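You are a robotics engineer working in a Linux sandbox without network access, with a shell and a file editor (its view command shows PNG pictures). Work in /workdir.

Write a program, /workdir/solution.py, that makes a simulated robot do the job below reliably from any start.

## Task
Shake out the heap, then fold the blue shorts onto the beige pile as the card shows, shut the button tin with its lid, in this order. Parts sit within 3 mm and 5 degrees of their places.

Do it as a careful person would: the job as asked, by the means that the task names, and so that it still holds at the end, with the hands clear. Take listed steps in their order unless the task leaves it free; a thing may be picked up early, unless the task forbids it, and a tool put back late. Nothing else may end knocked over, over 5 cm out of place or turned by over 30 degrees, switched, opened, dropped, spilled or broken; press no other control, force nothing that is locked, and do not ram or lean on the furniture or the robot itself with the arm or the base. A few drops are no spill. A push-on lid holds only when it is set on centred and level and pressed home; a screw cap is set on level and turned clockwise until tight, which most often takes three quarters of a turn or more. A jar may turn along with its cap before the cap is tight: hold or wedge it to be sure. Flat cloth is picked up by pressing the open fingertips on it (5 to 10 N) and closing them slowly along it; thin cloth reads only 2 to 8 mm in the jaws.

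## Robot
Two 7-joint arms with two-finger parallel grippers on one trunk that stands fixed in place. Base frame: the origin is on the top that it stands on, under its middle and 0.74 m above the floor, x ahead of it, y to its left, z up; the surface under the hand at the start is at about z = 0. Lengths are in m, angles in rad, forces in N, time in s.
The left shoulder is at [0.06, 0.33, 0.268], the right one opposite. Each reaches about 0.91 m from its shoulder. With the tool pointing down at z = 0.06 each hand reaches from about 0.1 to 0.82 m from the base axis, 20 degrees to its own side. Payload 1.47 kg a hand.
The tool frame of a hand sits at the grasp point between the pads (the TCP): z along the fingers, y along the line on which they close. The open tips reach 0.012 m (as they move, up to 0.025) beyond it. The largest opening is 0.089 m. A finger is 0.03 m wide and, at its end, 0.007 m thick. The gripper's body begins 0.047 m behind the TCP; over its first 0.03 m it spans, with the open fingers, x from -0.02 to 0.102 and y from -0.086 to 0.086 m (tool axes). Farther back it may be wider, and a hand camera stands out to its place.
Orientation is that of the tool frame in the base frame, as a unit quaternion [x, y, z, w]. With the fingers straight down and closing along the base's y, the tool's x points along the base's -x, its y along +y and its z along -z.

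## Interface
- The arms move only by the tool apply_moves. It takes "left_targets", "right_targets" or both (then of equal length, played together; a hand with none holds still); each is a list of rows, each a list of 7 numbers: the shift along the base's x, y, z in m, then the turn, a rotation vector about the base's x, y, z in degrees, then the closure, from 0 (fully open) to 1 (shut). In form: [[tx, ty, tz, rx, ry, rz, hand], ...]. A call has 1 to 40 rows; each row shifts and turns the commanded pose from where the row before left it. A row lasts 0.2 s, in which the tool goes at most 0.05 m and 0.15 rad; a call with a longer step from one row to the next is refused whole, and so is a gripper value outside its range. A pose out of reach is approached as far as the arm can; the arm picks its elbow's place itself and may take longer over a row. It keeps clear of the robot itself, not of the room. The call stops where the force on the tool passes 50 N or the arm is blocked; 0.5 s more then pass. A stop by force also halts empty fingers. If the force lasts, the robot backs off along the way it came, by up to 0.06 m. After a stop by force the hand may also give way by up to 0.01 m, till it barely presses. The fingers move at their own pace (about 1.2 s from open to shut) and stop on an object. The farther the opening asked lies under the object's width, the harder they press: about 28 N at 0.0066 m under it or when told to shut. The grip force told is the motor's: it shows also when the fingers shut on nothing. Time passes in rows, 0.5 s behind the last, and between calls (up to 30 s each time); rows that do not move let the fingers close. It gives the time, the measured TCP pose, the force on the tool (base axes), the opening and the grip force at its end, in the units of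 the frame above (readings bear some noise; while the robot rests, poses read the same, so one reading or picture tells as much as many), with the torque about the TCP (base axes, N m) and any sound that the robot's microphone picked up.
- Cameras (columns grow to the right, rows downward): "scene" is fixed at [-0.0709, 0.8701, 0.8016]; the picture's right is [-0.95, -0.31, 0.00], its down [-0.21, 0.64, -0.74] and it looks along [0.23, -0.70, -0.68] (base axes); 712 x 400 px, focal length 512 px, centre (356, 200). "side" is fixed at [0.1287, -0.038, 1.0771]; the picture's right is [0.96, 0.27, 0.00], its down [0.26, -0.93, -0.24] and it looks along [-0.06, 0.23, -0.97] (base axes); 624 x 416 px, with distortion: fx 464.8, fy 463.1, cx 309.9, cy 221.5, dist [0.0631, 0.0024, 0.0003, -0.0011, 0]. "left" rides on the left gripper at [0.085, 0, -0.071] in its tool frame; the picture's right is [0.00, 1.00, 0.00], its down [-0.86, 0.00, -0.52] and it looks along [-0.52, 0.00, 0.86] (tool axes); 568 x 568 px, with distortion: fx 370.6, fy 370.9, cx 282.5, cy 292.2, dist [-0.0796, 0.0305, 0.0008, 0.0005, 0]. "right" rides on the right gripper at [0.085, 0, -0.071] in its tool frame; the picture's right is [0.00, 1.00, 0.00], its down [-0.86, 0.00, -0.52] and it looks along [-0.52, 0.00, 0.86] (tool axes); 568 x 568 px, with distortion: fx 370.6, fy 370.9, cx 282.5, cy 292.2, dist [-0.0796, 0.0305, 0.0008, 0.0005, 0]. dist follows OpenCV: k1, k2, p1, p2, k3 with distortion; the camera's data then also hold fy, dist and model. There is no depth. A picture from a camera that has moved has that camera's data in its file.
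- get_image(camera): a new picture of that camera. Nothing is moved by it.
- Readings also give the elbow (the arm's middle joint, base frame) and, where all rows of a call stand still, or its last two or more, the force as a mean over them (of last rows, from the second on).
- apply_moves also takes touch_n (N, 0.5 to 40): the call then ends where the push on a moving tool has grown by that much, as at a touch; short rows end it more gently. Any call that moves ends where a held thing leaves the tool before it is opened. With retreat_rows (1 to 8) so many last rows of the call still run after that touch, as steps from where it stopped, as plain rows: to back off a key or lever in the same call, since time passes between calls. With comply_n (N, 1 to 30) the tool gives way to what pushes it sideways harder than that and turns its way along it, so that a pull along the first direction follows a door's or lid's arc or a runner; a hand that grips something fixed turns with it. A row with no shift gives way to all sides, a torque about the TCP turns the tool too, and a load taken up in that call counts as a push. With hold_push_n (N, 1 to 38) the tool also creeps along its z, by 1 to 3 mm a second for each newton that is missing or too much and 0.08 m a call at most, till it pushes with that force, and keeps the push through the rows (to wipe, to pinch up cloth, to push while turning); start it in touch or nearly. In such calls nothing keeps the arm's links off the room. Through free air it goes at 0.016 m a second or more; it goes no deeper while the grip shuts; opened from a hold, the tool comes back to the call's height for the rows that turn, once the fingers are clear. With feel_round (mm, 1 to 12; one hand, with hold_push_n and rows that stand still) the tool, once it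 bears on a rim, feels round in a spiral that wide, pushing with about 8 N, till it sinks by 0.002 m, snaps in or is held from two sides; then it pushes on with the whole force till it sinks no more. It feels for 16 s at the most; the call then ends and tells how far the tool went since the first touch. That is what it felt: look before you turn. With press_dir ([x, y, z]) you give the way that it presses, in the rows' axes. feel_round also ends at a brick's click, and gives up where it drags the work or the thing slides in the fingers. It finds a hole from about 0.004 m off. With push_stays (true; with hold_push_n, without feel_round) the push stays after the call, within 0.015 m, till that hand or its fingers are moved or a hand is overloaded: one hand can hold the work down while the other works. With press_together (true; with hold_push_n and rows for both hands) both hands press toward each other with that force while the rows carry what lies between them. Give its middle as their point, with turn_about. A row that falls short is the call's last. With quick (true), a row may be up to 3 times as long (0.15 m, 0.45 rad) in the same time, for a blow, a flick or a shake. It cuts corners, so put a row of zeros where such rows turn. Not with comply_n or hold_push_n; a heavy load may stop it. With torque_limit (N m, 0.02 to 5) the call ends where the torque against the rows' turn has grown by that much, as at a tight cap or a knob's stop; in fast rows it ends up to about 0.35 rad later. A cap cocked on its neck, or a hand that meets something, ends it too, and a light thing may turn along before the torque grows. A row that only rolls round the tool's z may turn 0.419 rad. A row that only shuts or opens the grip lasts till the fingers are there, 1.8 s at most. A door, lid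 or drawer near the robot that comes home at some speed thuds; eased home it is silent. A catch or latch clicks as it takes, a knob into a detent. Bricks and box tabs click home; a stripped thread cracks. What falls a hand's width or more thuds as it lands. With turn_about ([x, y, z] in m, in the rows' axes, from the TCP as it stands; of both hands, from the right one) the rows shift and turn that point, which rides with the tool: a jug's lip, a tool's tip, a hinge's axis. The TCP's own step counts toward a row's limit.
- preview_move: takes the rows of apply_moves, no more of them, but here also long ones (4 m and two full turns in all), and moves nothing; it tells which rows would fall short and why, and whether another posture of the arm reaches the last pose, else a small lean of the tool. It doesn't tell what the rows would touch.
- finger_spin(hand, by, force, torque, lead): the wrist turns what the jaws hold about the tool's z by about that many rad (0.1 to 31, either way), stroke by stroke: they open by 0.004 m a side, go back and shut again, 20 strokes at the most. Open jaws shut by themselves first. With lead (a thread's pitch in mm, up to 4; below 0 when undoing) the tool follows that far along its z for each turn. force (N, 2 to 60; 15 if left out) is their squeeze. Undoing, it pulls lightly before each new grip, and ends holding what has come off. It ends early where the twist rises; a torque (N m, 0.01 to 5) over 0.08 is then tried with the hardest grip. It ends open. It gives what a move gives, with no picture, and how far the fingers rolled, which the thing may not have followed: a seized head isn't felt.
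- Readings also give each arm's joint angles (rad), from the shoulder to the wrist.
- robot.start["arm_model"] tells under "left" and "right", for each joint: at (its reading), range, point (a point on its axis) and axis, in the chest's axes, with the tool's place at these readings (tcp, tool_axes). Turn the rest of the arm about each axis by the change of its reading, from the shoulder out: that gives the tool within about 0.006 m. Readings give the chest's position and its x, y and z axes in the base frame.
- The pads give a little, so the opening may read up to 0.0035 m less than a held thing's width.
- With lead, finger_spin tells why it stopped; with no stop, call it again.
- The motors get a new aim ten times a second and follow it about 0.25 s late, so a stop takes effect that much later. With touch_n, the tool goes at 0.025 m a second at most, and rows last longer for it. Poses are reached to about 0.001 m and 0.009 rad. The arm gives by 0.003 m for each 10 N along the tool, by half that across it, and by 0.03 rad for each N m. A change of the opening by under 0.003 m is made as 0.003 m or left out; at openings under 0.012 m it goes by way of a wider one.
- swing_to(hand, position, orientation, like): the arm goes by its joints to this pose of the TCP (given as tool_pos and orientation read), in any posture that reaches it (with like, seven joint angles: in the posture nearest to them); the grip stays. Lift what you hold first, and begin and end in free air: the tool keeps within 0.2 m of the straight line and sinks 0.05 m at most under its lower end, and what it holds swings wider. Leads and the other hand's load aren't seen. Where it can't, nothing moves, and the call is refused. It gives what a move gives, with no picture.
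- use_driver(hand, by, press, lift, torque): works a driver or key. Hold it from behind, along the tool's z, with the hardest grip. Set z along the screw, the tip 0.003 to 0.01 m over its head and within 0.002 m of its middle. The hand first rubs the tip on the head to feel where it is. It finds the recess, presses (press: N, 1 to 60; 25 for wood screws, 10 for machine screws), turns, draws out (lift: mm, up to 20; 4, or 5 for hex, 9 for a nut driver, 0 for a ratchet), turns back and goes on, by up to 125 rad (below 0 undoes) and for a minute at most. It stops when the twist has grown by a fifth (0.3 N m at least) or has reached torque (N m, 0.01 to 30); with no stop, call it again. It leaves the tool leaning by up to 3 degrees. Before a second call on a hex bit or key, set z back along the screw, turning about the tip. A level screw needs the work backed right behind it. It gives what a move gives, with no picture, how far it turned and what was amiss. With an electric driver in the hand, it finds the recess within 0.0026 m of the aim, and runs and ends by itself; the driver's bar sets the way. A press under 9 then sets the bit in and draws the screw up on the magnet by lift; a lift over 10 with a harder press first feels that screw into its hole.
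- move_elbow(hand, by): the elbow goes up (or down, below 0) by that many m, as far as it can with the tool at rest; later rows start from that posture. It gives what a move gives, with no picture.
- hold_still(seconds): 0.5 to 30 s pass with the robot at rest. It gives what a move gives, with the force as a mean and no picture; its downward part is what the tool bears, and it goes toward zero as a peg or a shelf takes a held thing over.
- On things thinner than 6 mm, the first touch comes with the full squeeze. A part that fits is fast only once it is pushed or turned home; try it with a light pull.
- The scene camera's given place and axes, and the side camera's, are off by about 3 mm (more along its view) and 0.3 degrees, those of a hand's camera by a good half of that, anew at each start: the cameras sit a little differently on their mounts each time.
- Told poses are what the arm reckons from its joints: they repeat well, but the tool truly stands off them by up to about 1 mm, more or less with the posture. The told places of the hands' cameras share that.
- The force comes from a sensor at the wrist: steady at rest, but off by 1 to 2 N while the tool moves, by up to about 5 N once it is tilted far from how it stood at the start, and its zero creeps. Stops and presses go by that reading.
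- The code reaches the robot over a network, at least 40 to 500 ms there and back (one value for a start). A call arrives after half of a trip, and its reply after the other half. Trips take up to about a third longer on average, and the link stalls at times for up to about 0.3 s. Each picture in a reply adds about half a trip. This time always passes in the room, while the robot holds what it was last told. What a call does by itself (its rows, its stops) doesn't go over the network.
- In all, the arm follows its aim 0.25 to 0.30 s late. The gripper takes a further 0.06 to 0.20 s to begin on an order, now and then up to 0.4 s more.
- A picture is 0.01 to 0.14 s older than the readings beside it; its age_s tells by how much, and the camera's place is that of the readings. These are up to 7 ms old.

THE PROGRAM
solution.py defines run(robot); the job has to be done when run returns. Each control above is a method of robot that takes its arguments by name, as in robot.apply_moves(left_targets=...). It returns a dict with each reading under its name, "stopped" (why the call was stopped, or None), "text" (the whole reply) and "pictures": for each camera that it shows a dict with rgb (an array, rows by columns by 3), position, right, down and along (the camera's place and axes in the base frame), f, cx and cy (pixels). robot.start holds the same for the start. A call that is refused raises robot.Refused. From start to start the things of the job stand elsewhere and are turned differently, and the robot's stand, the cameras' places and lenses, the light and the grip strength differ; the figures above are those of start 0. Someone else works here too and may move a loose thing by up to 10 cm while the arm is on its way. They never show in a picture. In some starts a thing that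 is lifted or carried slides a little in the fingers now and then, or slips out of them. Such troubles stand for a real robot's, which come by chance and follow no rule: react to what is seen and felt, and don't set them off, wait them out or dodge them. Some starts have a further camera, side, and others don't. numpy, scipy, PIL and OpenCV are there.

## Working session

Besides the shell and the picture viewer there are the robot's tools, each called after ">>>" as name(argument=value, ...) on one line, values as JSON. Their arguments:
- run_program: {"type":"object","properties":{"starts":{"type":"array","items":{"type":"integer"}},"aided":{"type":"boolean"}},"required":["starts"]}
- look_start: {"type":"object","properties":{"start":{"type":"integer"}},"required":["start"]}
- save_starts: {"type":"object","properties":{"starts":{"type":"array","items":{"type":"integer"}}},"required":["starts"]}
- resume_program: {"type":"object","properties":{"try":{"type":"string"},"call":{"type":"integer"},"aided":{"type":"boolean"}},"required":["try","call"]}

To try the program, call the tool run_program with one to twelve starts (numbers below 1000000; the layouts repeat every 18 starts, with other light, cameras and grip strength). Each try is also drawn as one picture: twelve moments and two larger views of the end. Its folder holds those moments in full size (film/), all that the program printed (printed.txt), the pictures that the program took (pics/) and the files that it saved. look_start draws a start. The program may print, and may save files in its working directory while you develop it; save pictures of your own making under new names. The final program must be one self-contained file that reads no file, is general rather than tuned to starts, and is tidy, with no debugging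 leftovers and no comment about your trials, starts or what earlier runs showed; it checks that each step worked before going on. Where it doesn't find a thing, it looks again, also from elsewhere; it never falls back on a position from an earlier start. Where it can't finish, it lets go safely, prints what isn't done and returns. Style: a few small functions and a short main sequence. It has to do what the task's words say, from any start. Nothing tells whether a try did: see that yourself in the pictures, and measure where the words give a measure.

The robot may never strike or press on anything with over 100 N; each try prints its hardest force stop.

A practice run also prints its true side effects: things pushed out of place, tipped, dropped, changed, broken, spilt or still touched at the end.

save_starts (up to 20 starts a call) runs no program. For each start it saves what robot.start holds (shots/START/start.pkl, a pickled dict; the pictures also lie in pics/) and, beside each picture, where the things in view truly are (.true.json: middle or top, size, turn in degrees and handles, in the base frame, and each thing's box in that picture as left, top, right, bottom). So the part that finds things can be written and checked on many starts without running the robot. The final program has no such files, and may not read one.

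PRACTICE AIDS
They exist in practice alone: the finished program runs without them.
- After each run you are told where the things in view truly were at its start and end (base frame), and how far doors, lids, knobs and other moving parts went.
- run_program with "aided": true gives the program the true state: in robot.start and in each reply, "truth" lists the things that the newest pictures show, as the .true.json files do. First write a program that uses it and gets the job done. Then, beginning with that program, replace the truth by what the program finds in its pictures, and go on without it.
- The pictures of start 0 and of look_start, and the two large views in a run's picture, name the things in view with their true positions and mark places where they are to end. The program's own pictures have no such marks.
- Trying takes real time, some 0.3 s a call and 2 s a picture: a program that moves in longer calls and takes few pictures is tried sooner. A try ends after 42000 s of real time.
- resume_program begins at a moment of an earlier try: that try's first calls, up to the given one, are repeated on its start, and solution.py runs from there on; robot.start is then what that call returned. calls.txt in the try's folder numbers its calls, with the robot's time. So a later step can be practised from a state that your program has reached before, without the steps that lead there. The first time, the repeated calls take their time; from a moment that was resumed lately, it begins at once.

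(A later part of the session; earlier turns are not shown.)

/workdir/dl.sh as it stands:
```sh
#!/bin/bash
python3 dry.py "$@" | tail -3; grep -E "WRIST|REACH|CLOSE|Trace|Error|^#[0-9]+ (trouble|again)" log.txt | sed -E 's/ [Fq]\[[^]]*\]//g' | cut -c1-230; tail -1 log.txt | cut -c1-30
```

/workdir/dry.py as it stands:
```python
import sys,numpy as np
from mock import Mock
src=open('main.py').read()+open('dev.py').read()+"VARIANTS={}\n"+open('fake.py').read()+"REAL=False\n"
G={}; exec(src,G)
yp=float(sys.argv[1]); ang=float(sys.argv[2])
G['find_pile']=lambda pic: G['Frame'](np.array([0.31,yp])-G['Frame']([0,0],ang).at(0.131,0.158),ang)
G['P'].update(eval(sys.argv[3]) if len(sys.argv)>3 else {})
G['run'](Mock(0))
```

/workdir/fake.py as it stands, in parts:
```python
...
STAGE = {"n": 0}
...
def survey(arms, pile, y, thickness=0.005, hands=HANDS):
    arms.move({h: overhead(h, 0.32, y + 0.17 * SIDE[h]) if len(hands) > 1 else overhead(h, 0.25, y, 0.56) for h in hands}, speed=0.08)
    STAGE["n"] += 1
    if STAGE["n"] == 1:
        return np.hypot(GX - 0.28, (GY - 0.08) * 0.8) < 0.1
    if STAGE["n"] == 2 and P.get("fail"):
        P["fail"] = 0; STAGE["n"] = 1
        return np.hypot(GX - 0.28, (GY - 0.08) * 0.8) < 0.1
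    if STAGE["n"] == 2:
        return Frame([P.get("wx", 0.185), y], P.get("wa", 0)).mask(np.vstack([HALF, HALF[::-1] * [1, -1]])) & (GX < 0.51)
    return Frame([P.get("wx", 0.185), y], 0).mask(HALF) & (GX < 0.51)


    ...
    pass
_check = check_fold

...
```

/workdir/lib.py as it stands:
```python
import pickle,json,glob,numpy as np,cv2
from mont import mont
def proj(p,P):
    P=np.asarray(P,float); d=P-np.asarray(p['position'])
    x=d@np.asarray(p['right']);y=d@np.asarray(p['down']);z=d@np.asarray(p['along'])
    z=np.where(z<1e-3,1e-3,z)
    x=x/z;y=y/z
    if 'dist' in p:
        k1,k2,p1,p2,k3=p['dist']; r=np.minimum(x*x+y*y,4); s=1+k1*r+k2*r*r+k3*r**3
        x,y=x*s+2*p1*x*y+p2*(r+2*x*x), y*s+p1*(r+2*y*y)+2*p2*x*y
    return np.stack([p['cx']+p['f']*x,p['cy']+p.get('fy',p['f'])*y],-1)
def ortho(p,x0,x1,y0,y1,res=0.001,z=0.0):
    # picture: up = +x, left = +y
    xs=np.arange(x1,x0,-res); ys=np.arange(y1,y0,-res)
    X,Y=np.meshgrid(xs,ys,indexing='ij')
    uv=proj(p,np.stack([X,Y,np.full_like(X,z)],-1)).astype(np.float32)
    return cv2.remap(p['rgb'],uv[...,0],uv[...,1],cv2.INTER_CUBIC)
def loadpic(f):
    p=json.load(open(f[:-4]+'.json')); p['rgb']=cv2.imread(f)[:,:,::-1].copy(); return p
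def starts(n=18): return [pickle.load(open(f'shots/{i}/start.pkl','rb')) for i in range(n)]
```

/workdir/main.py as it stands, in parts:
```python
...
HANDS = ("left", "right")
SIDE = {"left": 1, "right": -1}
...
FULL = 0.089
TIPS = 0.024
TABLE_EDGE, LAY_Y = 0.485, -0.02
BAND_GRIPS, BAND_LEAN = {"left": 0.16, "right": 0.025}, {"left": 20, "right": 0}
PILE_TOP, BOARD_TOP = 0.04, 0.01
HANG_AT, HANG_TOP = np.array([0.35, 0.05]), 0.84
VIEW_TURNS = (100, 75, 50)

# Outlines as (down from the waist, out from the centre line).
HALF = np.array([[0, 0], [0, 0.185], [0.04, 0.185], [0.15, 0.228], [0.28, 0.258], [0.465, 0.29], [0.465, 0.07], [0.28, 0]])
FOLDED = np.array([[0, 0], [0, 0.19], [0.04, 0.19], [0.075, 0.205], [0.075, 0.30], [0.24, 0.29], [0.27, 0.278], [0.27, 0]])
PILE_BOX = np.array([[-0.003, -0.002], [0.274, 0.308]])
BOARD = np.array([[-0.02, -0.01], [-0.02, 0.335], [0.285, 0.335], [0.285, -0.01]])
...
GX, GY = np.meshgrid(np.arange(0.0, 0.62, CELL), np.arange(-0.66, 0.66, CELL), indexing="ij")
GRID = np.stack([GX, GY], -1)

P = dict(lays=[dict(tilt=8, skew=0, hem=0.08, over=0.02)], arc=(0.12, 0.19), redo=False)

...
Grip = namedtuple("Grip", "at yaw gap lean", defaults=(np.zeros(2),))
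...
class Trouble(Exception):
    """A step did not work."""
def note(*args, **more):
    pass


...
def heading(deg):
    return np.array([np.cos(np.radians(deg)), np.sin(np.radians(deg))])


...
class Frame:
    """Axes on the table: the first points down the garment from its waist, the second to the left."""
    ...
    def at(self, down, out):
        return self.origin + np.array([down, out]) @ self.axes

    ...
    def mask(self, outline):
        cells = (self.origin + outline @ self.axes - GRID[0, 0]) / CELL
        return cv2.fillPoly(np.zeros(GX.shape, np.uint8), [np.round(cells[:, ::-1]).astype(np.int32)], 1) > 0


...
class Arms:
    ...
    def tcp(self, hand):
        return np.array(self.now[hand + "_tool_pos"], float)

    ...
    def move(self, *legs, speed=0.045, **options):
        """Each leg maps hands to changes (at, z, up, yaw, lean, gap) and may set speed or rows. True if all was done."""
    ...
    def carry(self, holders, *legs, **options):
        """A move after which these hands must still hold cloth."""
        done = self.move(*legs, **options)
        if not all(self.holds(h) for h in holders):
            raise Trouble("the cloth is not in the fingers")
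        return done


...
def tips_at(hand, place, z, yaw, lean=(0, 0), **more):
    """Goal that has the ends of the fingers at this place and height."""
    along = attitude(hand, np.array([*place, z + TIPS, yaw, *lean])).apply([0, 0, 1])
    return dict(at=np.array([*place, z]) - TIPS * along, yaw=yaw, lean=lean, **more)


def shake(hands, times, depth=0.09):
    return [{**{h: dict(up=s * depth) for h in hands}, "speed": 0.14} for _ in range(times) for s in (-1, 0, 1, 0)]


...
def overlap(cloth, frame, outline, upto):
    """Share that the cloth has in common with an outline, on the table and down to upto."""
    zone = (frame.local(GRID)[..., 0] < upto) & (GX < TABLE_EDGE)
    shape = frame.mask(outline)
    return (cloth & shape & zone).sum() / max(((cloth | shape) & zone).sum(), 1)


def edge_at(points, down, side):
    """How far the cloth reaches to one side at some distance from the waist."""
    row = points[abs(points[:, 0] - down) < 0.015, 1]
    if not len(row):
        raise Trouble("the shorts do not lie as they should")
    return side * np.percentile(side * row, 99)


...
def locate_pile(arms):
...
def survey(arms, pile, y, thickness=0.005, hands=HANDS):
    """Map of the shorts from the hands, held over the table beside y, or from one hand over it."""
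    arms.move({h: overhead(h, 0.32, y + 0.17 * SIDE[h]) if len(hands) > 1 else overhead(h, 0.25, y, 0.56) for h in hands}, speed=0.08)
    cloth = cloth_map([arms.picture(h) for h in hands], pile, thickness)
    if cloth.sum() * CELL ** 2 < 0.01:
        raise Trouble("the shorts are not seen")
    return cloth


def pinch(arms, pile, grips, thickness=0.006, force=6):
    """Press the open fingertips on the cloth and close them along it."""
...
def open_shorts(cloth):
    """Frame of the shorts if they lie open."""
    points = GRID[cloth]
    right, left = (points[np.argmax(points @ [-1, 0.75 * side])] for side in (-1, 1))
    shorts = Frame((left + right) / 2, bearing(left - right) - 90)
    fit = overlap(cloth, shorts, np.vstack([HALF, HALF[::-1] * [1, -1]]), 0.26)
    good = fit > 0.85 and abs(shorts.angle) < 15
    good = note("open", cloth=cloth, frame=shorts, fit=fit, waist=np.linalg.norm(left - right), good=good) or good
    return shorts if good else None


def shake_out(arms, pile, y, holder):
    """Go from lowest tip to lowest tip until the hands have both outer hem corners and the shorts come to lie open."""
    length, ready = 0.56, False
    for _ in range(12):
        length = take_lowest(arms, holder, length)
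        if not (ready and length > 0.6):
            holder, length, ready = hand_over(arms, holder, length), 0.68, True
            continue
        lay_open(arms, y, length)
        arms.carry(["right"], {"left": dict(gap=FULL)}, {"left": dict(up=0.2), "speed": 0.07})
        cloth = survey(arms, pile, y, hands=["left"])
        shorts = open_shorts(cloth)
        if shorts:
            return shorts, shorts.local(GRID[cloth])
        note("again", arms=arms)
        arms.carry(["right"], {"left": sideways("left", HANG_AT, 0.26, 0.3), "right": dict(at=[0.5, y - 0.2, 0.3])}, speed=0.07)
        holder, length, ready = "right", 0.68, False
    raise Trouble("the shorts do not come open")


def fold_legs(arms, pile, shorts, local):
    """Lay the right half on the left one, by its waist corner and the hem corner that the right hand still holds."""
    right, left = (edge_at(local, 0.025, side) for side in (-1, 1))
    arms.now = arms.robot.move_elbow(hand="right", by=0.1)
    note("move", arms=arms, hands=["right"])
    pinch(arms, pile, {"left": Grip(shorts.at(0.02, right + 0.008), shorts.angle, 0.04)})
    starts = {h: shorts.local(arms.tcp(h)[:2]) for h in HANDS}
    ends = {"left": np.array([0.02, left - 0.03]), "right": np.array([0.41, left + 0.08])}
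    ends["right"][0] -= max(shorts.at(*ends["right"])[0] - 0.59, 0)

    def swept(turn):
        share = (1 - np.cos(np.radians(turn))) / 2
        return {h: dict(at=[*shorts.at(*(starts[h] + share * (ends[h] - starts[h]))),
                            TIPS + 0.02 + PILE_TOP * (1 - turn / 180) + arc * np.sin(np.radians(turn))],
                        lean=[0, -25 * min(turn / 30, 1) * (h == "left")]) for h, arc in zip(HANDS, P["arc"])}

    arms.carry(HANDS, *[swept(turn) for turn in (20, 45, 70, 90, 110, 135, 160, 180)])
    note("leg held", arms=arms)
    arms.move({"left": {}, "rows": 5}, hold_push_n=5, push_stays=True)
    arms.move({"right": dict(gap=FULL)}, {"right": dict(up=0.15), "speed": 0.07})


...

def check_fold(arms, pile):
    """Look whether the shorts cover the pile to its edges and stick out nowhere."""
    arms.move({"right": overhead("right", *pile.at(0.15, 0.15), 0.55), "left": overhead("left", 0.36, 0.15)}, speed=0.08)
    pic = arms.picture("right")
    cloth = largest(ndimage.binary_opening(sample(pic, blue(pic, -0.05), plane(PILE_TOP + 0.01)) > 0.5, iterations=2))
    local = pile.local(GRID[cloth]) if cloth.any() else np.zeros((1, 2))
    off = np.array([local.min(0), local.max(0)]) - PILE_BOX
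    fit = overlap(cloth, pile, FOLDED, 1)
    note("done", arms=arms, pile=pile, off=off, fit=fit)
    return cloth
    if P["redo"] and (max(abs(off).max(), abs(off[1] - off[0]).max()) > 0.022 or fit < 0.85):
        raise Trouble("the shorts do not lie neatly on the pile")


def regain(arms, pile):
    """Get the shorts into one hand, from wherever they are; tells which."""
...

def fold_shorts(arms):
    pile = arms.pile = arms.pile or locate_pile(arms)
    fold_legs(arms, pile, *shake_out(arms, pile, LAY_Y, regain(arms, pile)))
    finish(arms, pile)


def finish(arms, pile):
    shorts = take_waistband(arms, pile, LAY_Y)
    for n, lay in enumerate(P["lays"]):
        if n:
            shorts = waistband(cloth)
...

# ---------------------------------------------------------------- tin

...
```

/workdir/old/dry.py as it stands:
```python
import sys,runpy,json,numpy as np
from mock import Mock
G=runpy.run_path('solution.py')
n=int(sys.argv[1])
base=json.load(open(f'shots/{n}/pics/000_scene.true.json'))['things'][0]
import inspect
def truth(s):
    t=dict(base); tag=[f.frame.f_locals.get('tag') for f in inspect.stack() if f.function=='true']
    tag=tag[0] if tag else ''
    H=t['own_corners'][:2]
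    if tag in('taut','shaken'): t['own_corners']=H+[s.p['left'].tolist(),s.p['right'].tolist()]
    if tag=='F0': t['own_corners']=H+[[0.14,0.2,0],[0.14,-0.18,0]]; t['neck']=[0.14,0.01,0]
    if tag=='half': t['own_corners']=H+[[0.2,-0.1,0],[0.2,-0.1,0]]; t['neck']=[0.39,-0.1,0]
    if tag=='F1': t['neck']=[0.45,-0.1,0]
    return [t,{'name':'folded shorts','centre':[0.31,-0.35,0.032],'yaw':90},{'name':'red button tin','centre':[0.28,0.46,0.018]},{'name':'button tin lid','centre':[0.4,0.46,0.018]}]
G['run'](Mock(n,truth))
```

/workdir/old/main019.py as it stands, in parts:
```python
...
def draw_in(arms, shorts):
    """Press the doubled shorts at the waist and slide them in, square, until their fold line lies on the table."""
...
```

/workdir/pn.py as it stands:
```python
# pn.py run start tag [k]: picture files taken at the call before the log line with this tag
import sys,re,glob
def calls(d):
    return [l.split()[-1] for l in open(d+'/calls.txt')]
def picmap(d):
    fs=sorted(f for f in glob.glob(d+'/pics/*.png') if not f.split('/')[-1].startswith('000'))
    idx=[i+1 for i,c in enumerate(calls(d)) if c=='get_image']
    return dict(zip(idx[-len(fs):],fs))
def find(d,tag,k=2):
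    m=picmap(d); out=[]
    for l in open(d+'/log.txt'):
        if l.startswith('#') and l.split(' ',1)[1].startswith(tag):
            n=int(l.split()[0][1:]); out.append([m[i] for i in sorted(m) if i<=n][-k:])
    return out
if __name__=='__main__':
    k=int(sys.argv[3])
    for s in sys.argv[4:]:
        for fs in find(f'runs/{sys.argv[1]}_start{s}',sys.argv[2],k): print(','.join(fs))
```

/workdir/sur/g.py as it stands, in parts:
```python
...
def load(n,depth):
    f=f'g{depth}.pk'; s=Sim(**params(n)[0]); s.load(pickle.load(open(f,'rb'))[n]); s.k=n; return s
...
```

View /workdir/v/a.png

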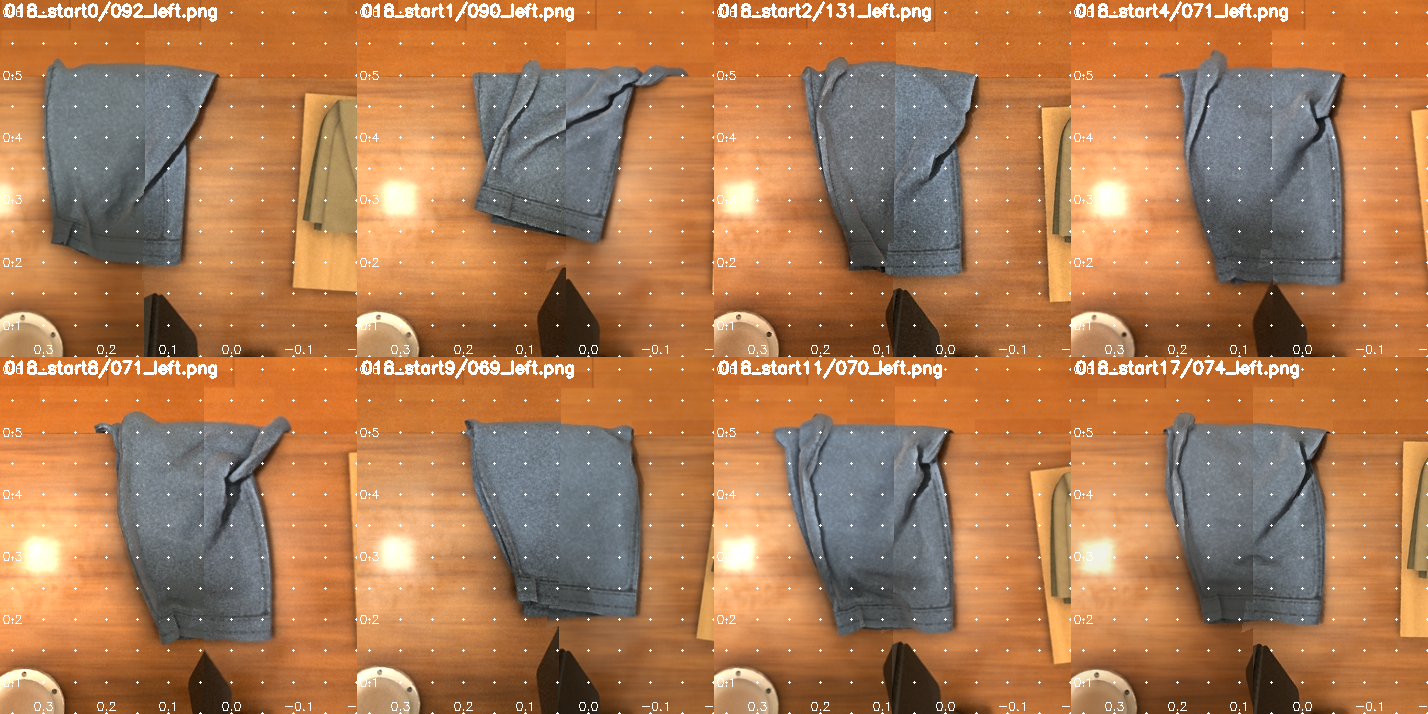

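```bash
cd /workdir; grep -n -A12 "^GRIPS" old/main018.py | head -20; for d in runs/018_* runs/019_*; do echo "$d: $(grep -E "scooped|HELD|MISSED" $d/log.txt | sed -E 's/TRUE.*//; s/grips=.*//' | tr '\n' '|' | cut -c1-520)"; done
```

```text
30:GRIPS = dict(S1=dict(bite=0.04, gap=0.052, leans=(8, 25), force=7), S2=dict(bite=0.04, gap=0.055, leans=(15, 15), force=7),
31-             S3=dict(bite=0.035, gap=0.05, leans=(5, 10), force=10), S4=dict(bite=0.05, gap=0.065, leans=(8, 25), force=7),
32-             X0=dict(bite=0.02, gap=0.05, leans=(0, 0), force=7), X1=dict(bite=0.022, gap=0.08, leans=(0, 0), force=10),
33-             X2=dict(bite=0.012, gap=0.055, leans=(15, 15), force=8))
34-
35-# Fingertips close at a place; they start shifted from it and lean first one way, then another.
36-Grip = namedtuple("Grip", "at yaw gap shift leans", defaults=(np.zeros(2), np.zeros((2, 2))))
37-# Round things, with the mix of red, green and blue in which they stand out from what lies round them.
38-Disc = namedtuple("Disc", "name radius top mix least")
39-LID, TIN = Disc("lid", 0.0275, 0.025, (-1, 2, 0), 0.75), Disc("tin", 0.024, 0.036, (1, -2, 1), 0.38)
40-SHUT = LID._replace(top=0.04)
41-
42-
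runs/018_start0: #77 scooped {'right': 'S1','left': 'S1'} at [0.459,0.255] w4.3 |HELD S1 bottom H 0.09 top H 0.101|
runs/018_start1: #79 scooped {'right': 'X0','left': 'S1'} at [0.46,0.138] w2.7 |HELD S1 bottom H 0.113 top H 0.026|
runs/018_start11: #63 scooped {'right': 'S1','left': 'S2'} at [0.426,0.209] w4.5 |HELD S2 bottom H 0.096 top H 0.063|
runs/018_start13: 
runs/018_start17: #63 scooped {'right': 'S1','left': 'S3'} at [0.444,0.179] w4.0 |HELD S3 bottom H 0.045 top H 0.094|
runs/018_start2: #115 scooped {'right': 'S1','left': 'S2'} at [0.43,0.174] w4.8 |HELD S2 bottom H 0.111 top H 0.085|
runs/018_start3: 
runs/018_start4: #63 scooped {'right': 'X0','left': 'X2'} at [0.432,0.174] w3.2 |MISSED X2 bottom H 0.006 top H 0.061|#70 scooped {'right': 'X0','left': 'S1'} at [0.416,0.146] w5.6 |HELD S1 bottom H 0.034 top H 0.081|
runs/018_start5: 
runs/018_start6: 
runs/018_start8: #63 scooped {'right': 'S1','left': 'S1'} at [0.408,0.139] w4.0 |MISSED S1 bottom H 0.03 top H 0.061|#70 scooped {'right': 'S1','left': 'S3'} at [0.407,0.144] w5.2 |MISSED S3 bottom H 0.026 top H 0.054|#77 scooped {'right': 'S1','left': 'X1'} at [0.423,0.156] w7.6 |HELD X1 bottom H 0.07 top H 0.09|
runs/018_start9: #63 scooped {'right': 'X0','left': 'X2'} at [0.453,0.172] w6.7 |HELD X2 bottom H 0.077 top H 0.08|
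runs/019_start1: #82 scooped at [0.468,0.2] w4.4 10.9 behind 0.00 |MISSED bottom H 0.029 top H 0.073|
runs/019_start10: #78 scooped at [0.438,0.203] w11.2 10.5 behind 0.00 |MISSED bottom H 0.025 top H 0.069|
runs/019_start12: #96 scooped at [0.442,0.239] w6.5 9.2 behind 1.00 |MISSED bottom H 0.017 top H 0.074|#102 scooped at [0.441,0.229] w8.3 4.1 behind 0.33 |HELD bottom H 0.057 top H 0.072|
runs/019_start13: 
runs/019_start15: #144 scooped at [0.429,0.207] w7.1 6.4 behind 0.44 |MISSED bottom H 0.008 top H 0.072|
runs/019_start16: 
runs/019_start2: 
runs/019_start3: 
runs/019_start5: 
runs/019_start6: #134 scooped at [0.448,0.193] w4.4 3.9 behind 0.23 |MISSED bottom H 0.02 top H 0.075|
runs/019_start7: #82 scooped at [0.444,0.231] w7.6 5.7 behind 0.33 |MISSED bottom H 0.019 top H 0.081|
runs/019_start9: #82 scooped at [0.47,0.178] w9.0 6.7 behind 0.67 |HELD bottom H 0.069 top H 0.094|#88 scooped at [0.469,0.168] w9.6 6.4 behind 0.00 |MISSED bottom H 0.028 top H 0.06|
```

```bash
cd /workdir; grep -h "done" runs/018_start*/log.txt | cut -c1-150 | head -3; python3 fin.py 018 0 1 2 4 8 9 11 17 || echo fail
```

```text
#92 done pile [0.163,-0.41] -4.0 TRUE [[0.262,-0.227,0.041],[0.24,-0.184,0.042],[0.184,-0.206,0.046],[0.207,-0.216,0.071]] neck [0.156,-0.371,0.063] o
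#94 done pile [0.17,-0.52] -1.25 TRUE [[0.335,-0.276,0.048],[0.329,-0.213,0.045],[0.234,-0.301,0.043],[0.216,-0.302,0.064]] neck [0.185,-0.482,0.045] 
#78 done pile [0.197,-0.491] 8.25 TRUE [[0.304,-0.257,0.042],[0.265,-0.226,0.041],[0.229,-0.285,0.044],[0.167,-0.299,0.049]] neck [0.214,-0.47,0.043] 
```

View /workdir/v/a.png

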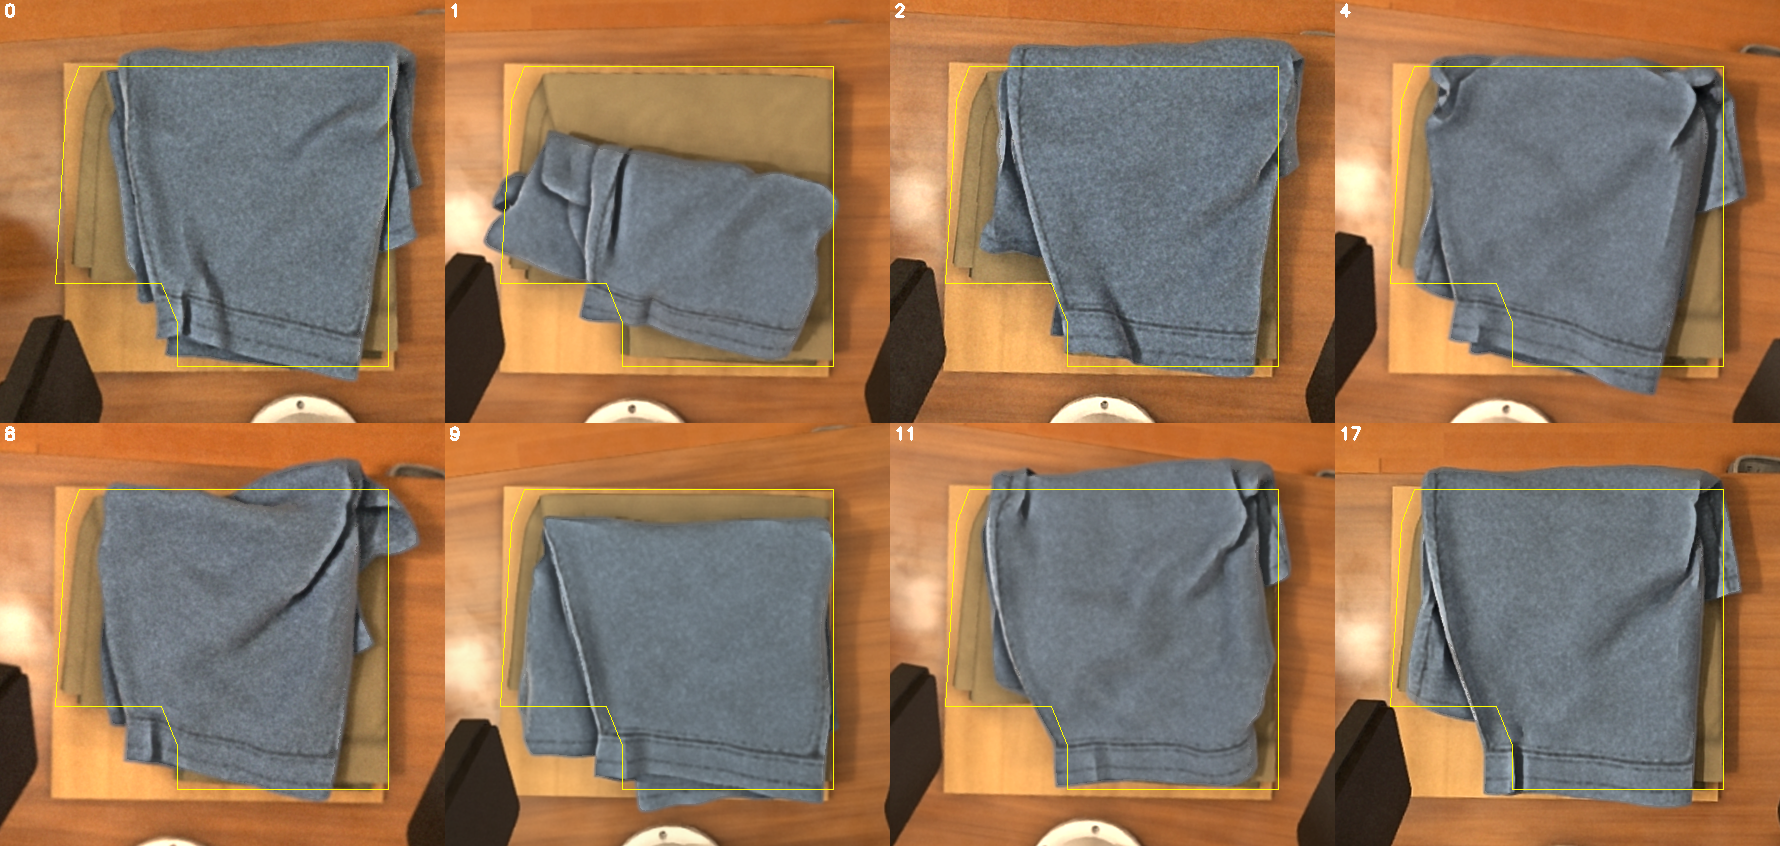

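```bash
cd /workdir; cp main.py old/main021.py; sed -n '/^def overlap/,/^def locate_pile/p' main.py; python3 - <<'EOF'
s=open('main.py').read()
a=s.index('def fold_legs('); b=s.index('def check_fold(')
new='''def draw_in(arms, pile, shorts):
    """Press the open shorts at the waist and slide them in, square, until most of the legs lie on the table."""
    beside = shorts.local(pile.at(0.05, BOARD[:, 1].max() + 0.03))[1]
    spots = {"left": (0.04, 0.12), "right": (0.04, np.clip(beside, -0.14, -0.05))}

    def tips(hand, frame, z):
        return tips_at(hand, frame.at(*spots[hand]), z, frame.angle, gap=0.02)

    for h in HANDS:
        arms.move({h: dict(gap=FULL)}, {h: dict(z=max(arms.tcp(h)[2], 0.2))}, {h: tips(h, shorts, 0.1)}, {h: tips(h, shorts, 0.008), "speed": 0.045}, speed=0.08)
        arms.move({h: {}, "rows": 4}, hold_push_n=6, push_stays=True)
    note("pressed", arms=arms)
    target = Frame([WAIST_X, shorts.origin[1]], P["angle"])
    arms.move({h: tips(h, target, arms.tcp(h)[2] - TIPS) for h in HANDS}, speed=0.012, hold_push_n=6)
    arms.move({h: dict(up=0.08) for h in HANDS})


def fold_legs(arms, pile, y):
    """Lay the right half on the left one by its side seam, held taut, and brush the seam over."""
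    cloth = survey(arms, pile, y)
    shorts = open_shorts(cloth)
    if not shorts:
        raise Trouble("the shorts do not lie open")
    local = shorts.local(GRID[cloth])
    far = shorts.local(pile.at(PILE_BOX[1, 0], 0.22))[0]
    downs = {"left": 0.025, "right": min(far - 0.012, 0.34)}
    grips = {h: Grip(shorts.at(down, edge_at(local, down, -1) + P["nip"]), shorts.angle, 0.04) for h, down in downs.items()}
    ends = {h: np.array([down, edge_at(local, down, 1) - P["nip"] - 0.02 - P["short"]]) for h, down in downs.items()}
    taut = np.linalg.norm(ends["left"] - ends["right"]) - 0.005
    pinch(arms, pile, grips)
    note("seam taken", arms=arms, downs=downs, ends=ends)

    def swept(share, rise, **more):
        tips = {h: np.array([*((1 - share) * shorts.local(grips[h].at) + share * ends[h]),
                             0.012 + PILE_TOP * (1 - share) + rise * SWEEP_RISE[h]]) for h in HANDS}
        tips["right"][0] = tips["left"][0] + np.sqrt(taut ** 2 - ((tips["right"] - tips["left"])[1:] ** 2).sum())
        leans = {"left": [0, -20 * min(1, 2 - 2 * share)], "right": [0, 0]}
        return {**{h: tips_at(h, shorts.at(*tips[h][:2]), tips[h][2], shorts.angle, leans[h]) for h in HANDS}, **more}

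    def brush(out, z, **more):
        return {h: tips_at(h, shorts.at(*(ends[h] + [0, out])), z, shorts.angle, **more) for h in HANDS}

    arms.carry(HANDS, *[swept(*stage) for stage in SWEEP], speed=0.04)
    note("leg held", arms=arms)
    arms.move(brush(0, P["low"]), brush(0, P["low"], gap=0.025))
    arms.move({**brush(P["brush"], P["low"]), "speed": 0.015}, brush(P["brush"], 0.08))


def doubled_shorts(cloth):
    """Frame of the doubled shorts, with the origin at the waist end of their fold."""
    points = GRID[cloth]
    corner = points[np.argmax(points @ [-1, -1])]
    rough = Frame(corner, 0).local(points)
    downs = np.arange(0.04, 0.23, 0.02)
    slope, offset = np.polyfit(downs, [edge_at(rough, down, -1) for down in downs], 1)
    shorts = Frame(corner + [0, offset], np.degrees(np.arctan(slope)))
    local = shorts.local(points)
    shorts = Frame(shorts.at(np.percentile(local[(local[:, 1] > 0.02) & (local[:, 1] < 0.17), 0], 1), 0), shorts.angle)
    fit = overlap(cloth, shorts, HALF, 0.3)
    note("doubled", cloth=cloth, frame=shorts, fit=fit)
    if fit < 0.75:
        raise Trouble("the legs do not lie on each other")
    return shorts


def take_fold_line(arms, pile, y):
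    """Pinch both ends of the fold line, the left one where the lower leg shows beside the upper."""
    cloth = survey(arms, pile, y + 0.12)
    shorts = doubled_shorts(cloth)
    local = shorts.local(GRID[cloth])
    hip, crotch, along = P["fold"] + P["skew"], P["fold"], np.arange(-0.04, 0.05, 0.01)
    slope, seam = np.polyfit(along, [edge_at(local, hip + d, 1) for d in along], 1)
    yaw = shorts.angle + np.degrees(np.arctan(slope)) + 90
    grips = {"left": Grip(shorts.at(hip, seam - P["bite"]), yaw, P["gap"], -P["lean"] * heading(yaw)),
             "right": Grip(shorts.at(crotch, edge_at(local, crotch - 0.025, -1) + 0.016), shorts.angle - 90, P["gap"])}
    pinch(arms, pile, grips, thickness=0.01, force=P["force"])
    note("hip taken", arms=arms, at=grips["left"].at, slope=slope, seam=seam)
    return shorts, {h: shorts.local(g.at) - [g.gap / 2 - 0.005, 0] for h, g in grips.items()}


def fold_onto_pile(arms, pile, shorts, spots):
    """Lift the doubled shorts by their fold line and draw them out on the pile, waistband on top."""

    def pair(frame, back, z, lean=0.0, wider=0.0, **more):
        return {**{h: tips_at(h, frame.at(spots[h][0] - back, spots[h][1] + wider * (h == "left")), z, frame.angle + 90 * SIDE[h],
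                              -lean * frame.axes[0]) for h in HANDS}, **more}

    arms.carry(HANDS, pair(shorts, 0.02, 0.18), pair(shorts, 0.05, 0.38))
    before = arms.tcp("left")
    arms.carry(HANDS, pair(shorts, 0.05, 0.38, wider=0.04), touch_n=3)
    spots["left"][1] += (arms.tcp("left") - before)[:2] @ shorts.axes[1] - 0.006
    note("stretched", arms=arms, spots=spots)
    target, reach = Frame(pile.at(0, 0.005), pile.angle), np.mean([spot[0] for spot in spots.values()])

    def over(down, height, **more):
        return pair(target, reach - down, PILE_TOP + height, 30, **more)

    arms.carry(HANDS, pair(shorts, 0.05, 0.38), *shake(HANDS, 2, 0.06), over(0.1, reach + 0.08, speed=0.05), {"rows": 2})
    note("over pile", arms=arms)
    arms.carry(HANDS, over(-0.015, reach + 0.03, rows=5), {"rows": 2}, over(0.03, reach - 0.035), over(reach - 0.04, 0.07, speed=0.03),
               over(reach, 0.028, speed=0.02), speed=0.05)
    note("on pile", arms=arms)
    arms.move({h: dict(gap=0.05) for h in HANDS}, over(reach + 0.005, 0.045, speed=0.02), over(reach + 0.03, 0.16))


'''
s=s[:a]+new+s[b:]
a=s.index('def fold_shorts('); b=s.index('# ---------------------------------------------------------------- tin')
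s=s[:a]+'''def fold_shorts(arms):
    pile = arms.pile = arms.pile or locate_pile(arms)
    shorts = shake_out(arms, pile, np.clip(pile.at(0.135, 0.44)[1], -0.06, -0.01), regain(arms, pile))
    draw_in(arms, pile, shorts)
    fold_legs(arms, pile, shorts.origin[1])
    fold_onto_pile(arms, pile, *take_fold_line(arms, pile, shorts.origin[1]))
    check_fold(arms, pile)


'''+s[b:]
s=s.replace("            return shorts, shorts.local(GRID[cloth])\n","            return shorts\n")
s=s.replace('''TABLE_EDGE, LAY_Y = 0.485, -0.02
BAND_GRIPS, BAND_LEAN = {"left": 0.16, "right": 0.025}, {"left": 20, "right": 0}
''','''TABLE_EDGE, WAIST_X = 0.485, 0.125
''')
s=s.replace('''VIEW_TURNS = (100, 75, 50)
''','''VIEW_TURNS = (100, 75, 50)
# The way of one leg over the other, as shares of its width and of each hand's rise.
SWEEP, SWEEP_RISE = ((0.06, 0.45), (0.25, 0.85), (0.5, 1), (0.85, 0.25), (1, 0)), {"left": 0.11, "right": 0.17}
''')
s=s.replace('P = dict(lays=[dict(tilt=8, skew=0, hem=0.08, over=0.02)], arc=(0.12, 0.19), redo=False)','P = dict(angle=-3, nip=0.006, short=0.012, low=0.008, brush=0.045, fold=0.264, skew=0.016, bite=0.016, gap=0.055, lean=15, force=8, redo=False)')
s=s.replace("    return cloth\n    if P[\"redo\"]","    if P[\"redo\"]")
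open('main.py','w').write(s)
f=open('fake.py').read()
f=f.replace('''    return Frame([P.get("wx", 0.185), y], 0).mask(HALF) & (GX < 0.51)''','''    if STAGE["n"] == 3:
        return Frame([WAIST_X, y], P["angle"]).mask(np.vstack([HALF, HALF[::-1] * [1, -1]])) & (GX < 0.51)
    return Frame([WAIST_X, y - 0.12], P["angle"]).mask(HALF) & (GX < 0.51)''').replace('Frame([P.get("wx", 0.185), y], P.get("wa", 0))','Frame([P.get("wx", 0.185), y + P.get("wy", 0.03)], P.get("wa", 0))')
f=f[:f.index('_check = check_fold')]
open('fake.py','w').write(f)
EOF
for a in "-0.37 0" "-0.37 8 {'wy':0.0,'wx':0.15}" "-0.26 -8 {'wy':0.06,'wx':0.25}" "-0.26 8 {'wy':0.06}" "-0.32 -8"; do echo "== $a"; ./dl.sh $a; done
```

```text
def overlap(cloth, frame, outline, upto):
    """Share that the cloth has in common with an outline, on the table and down to upto."""
    zone = (frame.local(GRID)[..., 0] < upto) & (GX < TABLE_EDGE)
    shape = frame.mask(outline)
    return (cloth & shape & zone).sum() / max(((cloth | shape) & zone).sum(), 1)


def edge_at(points, down, side):
    """How far the cloth reaches to one side at some distance from the waist."""
    row = points[abs(points[:, 0] - down) < 0.015, 1]
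    if not len(row):
        raise Trouble("the shorts do not lie as they should")
    return side * np.percentile(side * row, 99)


# ---------------------------------------------------------------- cloth

def locate_pile(arms):
== -0.37 0
finished
  #63 t93.7 r4 | l [0.141,-0.206,0.044] w3.0 | r [0.441,-0.302,0.074] w3.0 WRIST left 0.31 at [ 0.14 -0.2   0.11]
  #67 t104.4 r4 | l [0.157,0.114,0.036] w3.0 | r [0.459,0.178,0.036] w3.0 WRIST left 0.34 at [ 0.14 -0.16  0.13]
  #96 t143.1 r6 | r [0.293,-0.
== -0.37 8 {'wy':0.0,'wx':0.15}
finished
  #63 t93.1 r4 | l [0.141,-0.236,0.044] w3.0 | r [0.429,-0.33,0.074] w3.0 WRIST left 0.35 at [ 0.14 -0.23  0.11]
  #67 t103.6 r4 | l [0.157,0.082,0.036] w3.0 | r [0.447,0.145,0.036] w3.0 WRIST left 0.35 at [ 0.14 -0.21  0.12]
  #96 t142.3 r6 | r [0.294,-0.
== -0.26 -8 {'wy':0.06,'wx':0.25}
finished
  #63 t95.1 r4 | l [0.141,-0.126,0.044] w3.0 | r [0.448,-0.225,0.074] w3.0 WRIST left 0.25 at [ 0.14 -0.12  0.11]
  #67 t105.8 r4 | l [0.159,0.188,0.036] w3.0 | r [0.465,0.256,0.036] w3.0 WRIST left 0.32 at [ 0.14 -0.08  0.13]
  #96 t144.3 r6 | r [0.292,-0.
== -0.26 8 {'wy':0.06}
finished
  #63 t93.9 r4 | l [0.141,-0.126,0.044] w3.0 | r [0.429,-0.22,0.074] w3.0 WRIST left 0.25 at [ 0.14 -0.12  0.11]
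  #67 t104.4 r4 | l [0.159,0.188,0.036] w3.0 | r [0.447,0.254,0.036] w3.0 WRIST left 0.32 at [ 0.14 -0.08  0.13]
  #96 t142.9 r6 | r [0.294,-0.
== -0.32 -8
finished
  #63 t93.9 r4 | l [0.141,-0.188,0.044] w3.0 | r [0.448,-0.286,0.074] w3.0 WRIST left 0.29 at [ 0.14 -0.18  0.11]
  #67 t104.6 r4 | l [0.157,0.132,0.036] w3.0 | r [0.466,0.197,0.036] w3.0 WRIST left 0.33 at [ 0.14 -0.14  0.13]
  #96 t142.9 r6 | r [0.292,-0.
```

```bash
cd /workdir; python3 -c "
import pickle
s=pickle.load(open('shots/0/start.pkl','rb')); m=s['arm_model']['left']
print([j['range'] for j in m['joints']] if 'joints' in m else m)"; ./dl.sh -0.26 -8 "{'wy':0.06,'wx':0.25}" >/dev/null; sed -n '/ open origin/,$p' log.txt | sed -E 's/ F\[[^]]*\]//g' | cut -c1-260 | head -40; sed -n '/ open origin/,$p' runs/021_start10/log.txt | sed -E 's/ F\[[^]]*\]//g' | cut -c1-260 | head -12;  sed -n '/ open origin/,$p' runs/018_start4/log.txt | sed -E 's/ F\[[^]]*\]//g' | cut -c1-260 | head -14
```

```text
{'at': [-0.86691, -0.70215, 0.38293, 2.25339, 0.24312, 1.55509, 2.56947], 'range': [[-3.05433, 3.05433], [-2.02458, 2.05949], [-3.05433, 3.05433], [-0.05236, 3.15905], [-3.05433, 3.05433], [-1.65806, 3.10669], [-3.05433, 3.05433]], 'point': [[0.06, 0.33, 0.0], [0.06, 0.33, 0.0], [-0.0625, 0.1857, 0.2237], [-0.0235, 0.2014, 0.2552], [0.2755, 0.3719, 0.3246], [0.2755, 0.3719, 0.3246], [0.3393, 0.4131, 0.2276]], 'axis': [[0.0, 0.0, -1.0], [-0.7623, 0.6472, 0.0], [0.418, 0.4924, -0.7635], [-0.5225, 0.8178, 0.2413], [-0.8403, -0.5419, 0.0168], [-0.5419, 0.8404, 0.0007], [0.0012, 0.0, 1.0]], 'slides': [False, False, False, False, False, False, False], 'tcp': [0.3391, 0.4131, 0.0778], 'tool_axes': [[-1.0, -0.0007, 0.0012], [-0.0007, 1.0, 0.0], [-0.0012, 0.0, -1.0]]}
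#53 open origin [0.25,0.05] angle 0.0 fit=0.9981118716072693 waist=0.37200000000000033 good=True
  #54 t79.5 r3 | l [0.29,0.17,0.032] w3.0 q[0.61,-0.17,-0.0,2.92,-0.0,0.39,0.61] 
  #55 t81.0 r3 | l [0.29,0.17,0.032] w3.0 q[0.61,-0.17,-0.0,2.92,-0.0,0.39,0.61] 
  #56 t84.2 r4 | r [0.29,-0.044,0.032] w3.0 q[0.89,0.08,0.0,2.62,0.0,0.44,0.89] 
  #57 t85.8 r4 | r [0.29,-0.044,0.032] w3.0 q[0.89,0.08,0.0,2.62,0.0,0.44,0.89] 
#59 pressed w3.0 3.0 
  #60 t89.5 r4 | l [0.172,0.166,0.032] w3.0 q[0.97,-0.48,0.0,3.15,0.0,0.52,0.91] | r [0.16,-0.046,0.032] w3.0 q[1.23,-0.1,0.0,2.85,0.0,0.4,1.28] 
  #61 t90.7 r4 | l [0.172,0.166,0.112] w3.0 q[0.97,-0.94,0.0,3.1,0.0,0.99,0.92] | r [0.16,-0.046,0.112] w3.0 q[1.23,-0.39,0.0,2.79,0.0,0.74,1.28] 
  #62 t92.5 r4 | l [0.285,0.227,0.395] w3.0 q[0.7,-1.22,-0.03,2.56,-0.28,1.32,0.49] | r [0.286,-0.132,0.395] w3.0 q[0.97,-0.99,-0.02,2.49,-0.34,1.21,0.66] 
#62 open origin [0.125,0.05] angle -2.8 fit=0.9983546873906042 waist=0.3684399544023425 good=True
  #63 t95.1 r4 | l [0.141,-0.126,0.044] w3.0 q[1.4,0.29,-0.0,2.27,0.0,0.58,1.34] | r [0.448,-0.225,0.074] w3.0 q[0.26,0.05,0.0,2.48,-0.0,0.61,0.31] WRIST left 0.25 at [ 0.14 -0.12  0.11]
  #64 t100.5 r4 | l [0.141,-0.126,0.044] w3.0 q[1.4,0.29,-0.0,2.27,0.0,0.58,1.34] | r [0.448,-0.225,0.074] w3.0 q[0.26,0.05,0.0,2.48,-0.0,0.61,0.31] 
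#66 seam taken w3.0 3.0 downs={'left': 0.025,'right': np.float64(0.3359544799262463)} ends={'left': array([0.025    ,0.1432253]),'right': array([0.33595448,0.22415268])}
  #67 t105.8 r5 | l [0.159,0.188,0.036] w3.0 q[0.96,-0.53,-0.0,3.14,-0.0,0.69,0.91] | r [0.465,0.256,0.036] w3.0 q[0.97,1.08,0.0,0.95,-0.0,1.06,1.01] WRIST left 0.32 at [ 0.14 -0.08  0.13]
#69 leg held w3.0 3.0 
  #70 t107.7 r5 | l [0.159,0.188,0.032] w3.0 q[0.96,-0.51,-0.0,3.15,-0.0,0.66,0.91] | r [0.471,0.256,0.032] w3.0 q[0.96,1.08,-0.0,0.97,0.0,1.02,1.01] 
  #71 t109.5 r5 | l [0.162,0.234,0.104] w3.0 q[0.75,-1.09,-0.0,3.15,-0.0,1.24,0.71] | r [0.471,0.298,0.103] w3.0 q[0.99,0.99,0.0,0.97,0.0,0.96,1.04] 
  #72 t111.5 r5 | l [0.284,0.339,0.395] w3.0 q[0.16,-1.33,-0.07,2.59,-0.14,1.35,0.13] | r [0.288,-0.016,0.395] w3.0 q[1.1,-0.65,0.01,2.31,-0.36,1.06,0.77] 
#72 doubled origin [0.128,0.051] angle -2.6 fit=0.9768213848931337
  #73 t114.5 r5 | l [0.417,0.28,0.037] w3.0 q[0.07,0.04,0.0,2.66,0.61,0.45,1.24] | r [0.392,0.055,0.038] w3.0 q[0.87,0.42,-0.01,2.09,0.01,0.63,2.47] 
  #74 t117.7 r5 | l [0.417,0.28,0.037] w3.0 q[0.07,0.04,0.0,2.66,0.61,0.45,1.24] | r [0.392,0.055,0.038] w3.0 q[0.87,0.42,-0.01,2.09,0.01,0.63,2.47] 
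#76 hip taken w3.0 3.0 at=[0.41814725 0.27404991] slope=0.19978185558943692 seam=0.25251752698912017
  #77 t121.0 r5 | l [0.346,0.277,0.404] w3.0 q[0.18,-0.59,0.0,2.06,0.0,1.67,1.71] | r [0.32,0.058,0.404] w3.0 q[0.98,-0.0,0.0,1.54,0.0,1.61,2.6] 
  #78 t122.0 r5 | l [0.348,0.317,0.404] w3.0 q[0.08,-0.6,-0.02,2.07,-0.01,1.67,1.58] | r [0.32,0.058,0.404] w3.0 q[0.98,-0.0,0.0,1.54,0.0,1.61,2.6] 
#80 stretched w3.0 3.0 spots={'left': array([0.2575    ,0.27051753]),'right': array([0.2415    ,0.01603929])}
  #81 t127.7 r6 | l [0.314,-0.14,0.391] w3.0 q[0.88,0.48,0.0,0.96,0.4,1.94,2.42] | r [0.264,-0.392,0.39] w3.0 q[-0.2,-0.42,-0.02,1.97,-0.06,2.11,1.47] 
#83 over pile w3.0 3.0 
  #84 t133.2 r6 | l [0.462,-0.16,0.09] w3.0 q[0.76,0.99,-0.0,0.95,0.32,1.49,2.12] | r [0.412,-0.413,0.089] w3.0 q[-0.21,0.27,0.0,2.12,-0.04,1.28,1.52] 
#86 on pile w3.0 3.0 
  #87 t135.7 r6 | l [0.488,-0.161,0.223] w3.0 q[0.73,0.77,-0.0,0.96,0.34,1.5,2.12] | r [0.442,-0.417,0.221] w3.0 q[-0.2,0.19,0.0,1.82,-0.03,1.66,1.51] 
  #88 t138.1 r6 | l [0.325,0.16,0.395] w3.0 q[0.75,-0.95,-0.02,2.48,-0.27,1.13,0.52] | r [0.292,-0.274,0.445] w3.0 q[0.26,-1.17,0.03,2.4,-0.06,1.38,0.17] 
#92 done pile [0.158,-0.398] -8.0 off [[1,332],[-101,245]] fit 0.000
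  #93 t140.7 r6 | l [0.325,0.16,0.395] w3.0 q[0.75,-0.95,-0.02,2.48,-0.27,1.13,0.52] 
  #94 t141.9 r6 | r [0.292,-0.274,0.445] w3.0 q[0.26,-1.17,0.03,2.4,-0.06,1.38,0.17] 
  #95 t143.1 r6 | l [0.325,0.16,0.395] w3.0 q[0.75,-0.95,-0.02,2.48,-0.27,1.13,0.52] 
  #96 t144.3 r6 | r [0.292,-0.274,0.445] w3.0 q[0.26,-1.17,0.03,2.4,-0.06,1.38,0.17] 
#1 open origin [0.179,-0.036] angle -2.2 fit=0.9703660462880297 waist=0.36426913127521554 good=True TRUE [[0.594,-0.332,0.053],[0.505,0.198,-0.148],[0.181,0.152,0.007],[0.169,-0.213,0.04]] neck [0.17,-0.046,0.002] open 0.65 top 0.085 
  #2 t108.4 r124 | r [0.594,-0.326,0.065] w1.8 q[-0.1,0.43,0.12,1.97,-0.06,0.74,1.62] right hand out of reach,approached as far as the arm can: row 1
  #3 t111.9 r198 | l [0.19,-0.211,0.044] w39.5 q[1.78,0.6,-0.5,1.86,0.39,0.78,1.04]
  #4 t121.9 r471 | l [0.191,-0.211,0.033] w7.7 OFF [-0.002,0.0,-0.011] 0.00 q[1.77,0.62,-0.48,1.86,0.4,0.76,1.03]
  #5 t128.1 r724 | l [0.205,0.115,0.042] w3.2 q[1.44,-0.46,-0.84,3.14,-0.16,0.2,0.74] | r [0.591,0.21,0.044] w1.8 q[0.68,1.11,0.23,0.94,-0.26,0.87,2.48]
#7 leg held w3.2 1.8  TRUE [[0.593,0.207,0.031],[0.509,0.188,-0.147],[0.181,0.131,0.009],[0.184,0.113,0.038]] neck [0.169,-0.039,0.022] open 0.38 top 0.064 
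  #8 t131.4 r929 | l [0.205,0.114,0.039] w3.2 q[1.47,-0.44,-0.87,3.14,-0.14,0.18,0.73]
  #9 t135.2 r1182 | r [0.591,0.21,0.193] w88.6 q[0.64,0.89,0.29,0.95,-0.26,1.02,2.47]
  #10 t138.0 r1374 | r [0.219,-0.038,0.453] w88.6 q[0.73,-0.85,0.32,2.23,-0.01,1.24,0.5]
#11 doubled origin [0.173,-0.045] angle -1.3  TRUE [[0.548,0.216,-0.117],[0.487,0.185,-0.147],[0.181,0.131,0.009],[0.183,0.11,0.031]] neck [0.169,-0.039,0.022] open 0.34 top 0.039 
  #12 t142.8 r1672 | r [0.186,-0.02,0.038] w55.3 q[-0.15,-0.12,1.39,2.72,0.28,0.46,2.58]
  #13 t152.6 r2165 | r [0.187,-0.017,0.031] w8.0 q[-0.47,-0.05,1.68,2.73,0.12,0.41,2.7]
#42 open origin [0.171,-0.065] angle 1.0 fit=0.9573762646978398 waist=0.35805027579936344 good=True TRUE [[0.603,-0.311,0.073],[0.507,0.205,-0.091],[0.167,0.116,0.008],[0.18,-0.251,0.026]] neck [0.173,-0.079,0.002] open 0.68 top 0.106 
  #43 t60.8 r1932 | r [0.606,-0.288,0.271] w88.7
  #44 t63.8 r1965 | l [0.286,0.132,0.392] w88.4 | r [0.286,-0.229,0.396] w88.7
#46 open origin [0.167,-0.064] angle 0.3 fit=0.9368240930869267 waist=0.3520056817723263 good=True TRUE [[0.515,-0.312,-0.142],[0.509,0.205,-0.091],[0.167,0.116,0.008],[0.18,-0.25,0.03]] neck [0.173,-0.079,0.002] open 0.67 top 0.05 
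  #49 t72.8 r1995 | l [0.193,-0.24,0.074] w40.0 | r [0.424,-0.308,0.075] w39.6
  #50 t85.6 r2423 | l [0.196,-0.239,0.036] w3.6 OFF [0.002,0.001,-0.038] 0.01 q[1.82,0.72,-0.56,1.73,0.49,0.84,1.03] | r [0.424,-0.308,0.067] w8.8
  #51 t89.6 r2567 | l [0.189,0.091,0.042] w3.2 | r [0.42,0.16,0.042] w3.2
#53 leg held  TRUE [[0.571,0.055,-0.061],[0.502,0.209,-0.09],[0.167,0.11,0.008],[0.182,0.086,0.03]] neck [0.169,-0.061,0.017] open 0.36 top 0.046 
  #54 t92.2 r2658 | l [0.188,0.141,0.132] w40.3 | r [0.42,0.209,0.132] w40.0
  #55 t93.8 r2709 | r [0.45,-0.151,0.248] w40.0
  #56 t95.4 r2714 | l [0.282,0.225,0.393] w88.7 | r [0.285,-0.134,0.392] w88.7
#58 doubled origin [0.177,-0.062] angle 1.7 fit=0.9123704491097528 TRUE [[0.581,0.114,-0.094],[0.5,0.209,-0.091],[0.167,0.112,0.007],[0.173,0.123,0.018]] neck [0.17,-0.057,0.018] open 0.36 top 0.042 
  #59 t98.7 r2743 | l [0.431,0.18,0.036] w55.3 | r [0.437,-0.021,0.036] w49.7
  #60 t104.3 r2993 | l [0.432,0.177,0.029] w3.2 OFF [0.001,-0.004,-0.008] 0.01 q[2.37,-0.31,-2.12,2.58,-0.04,0.32,1.85] | r [0.438,-0.02,0.033] w9.2
```

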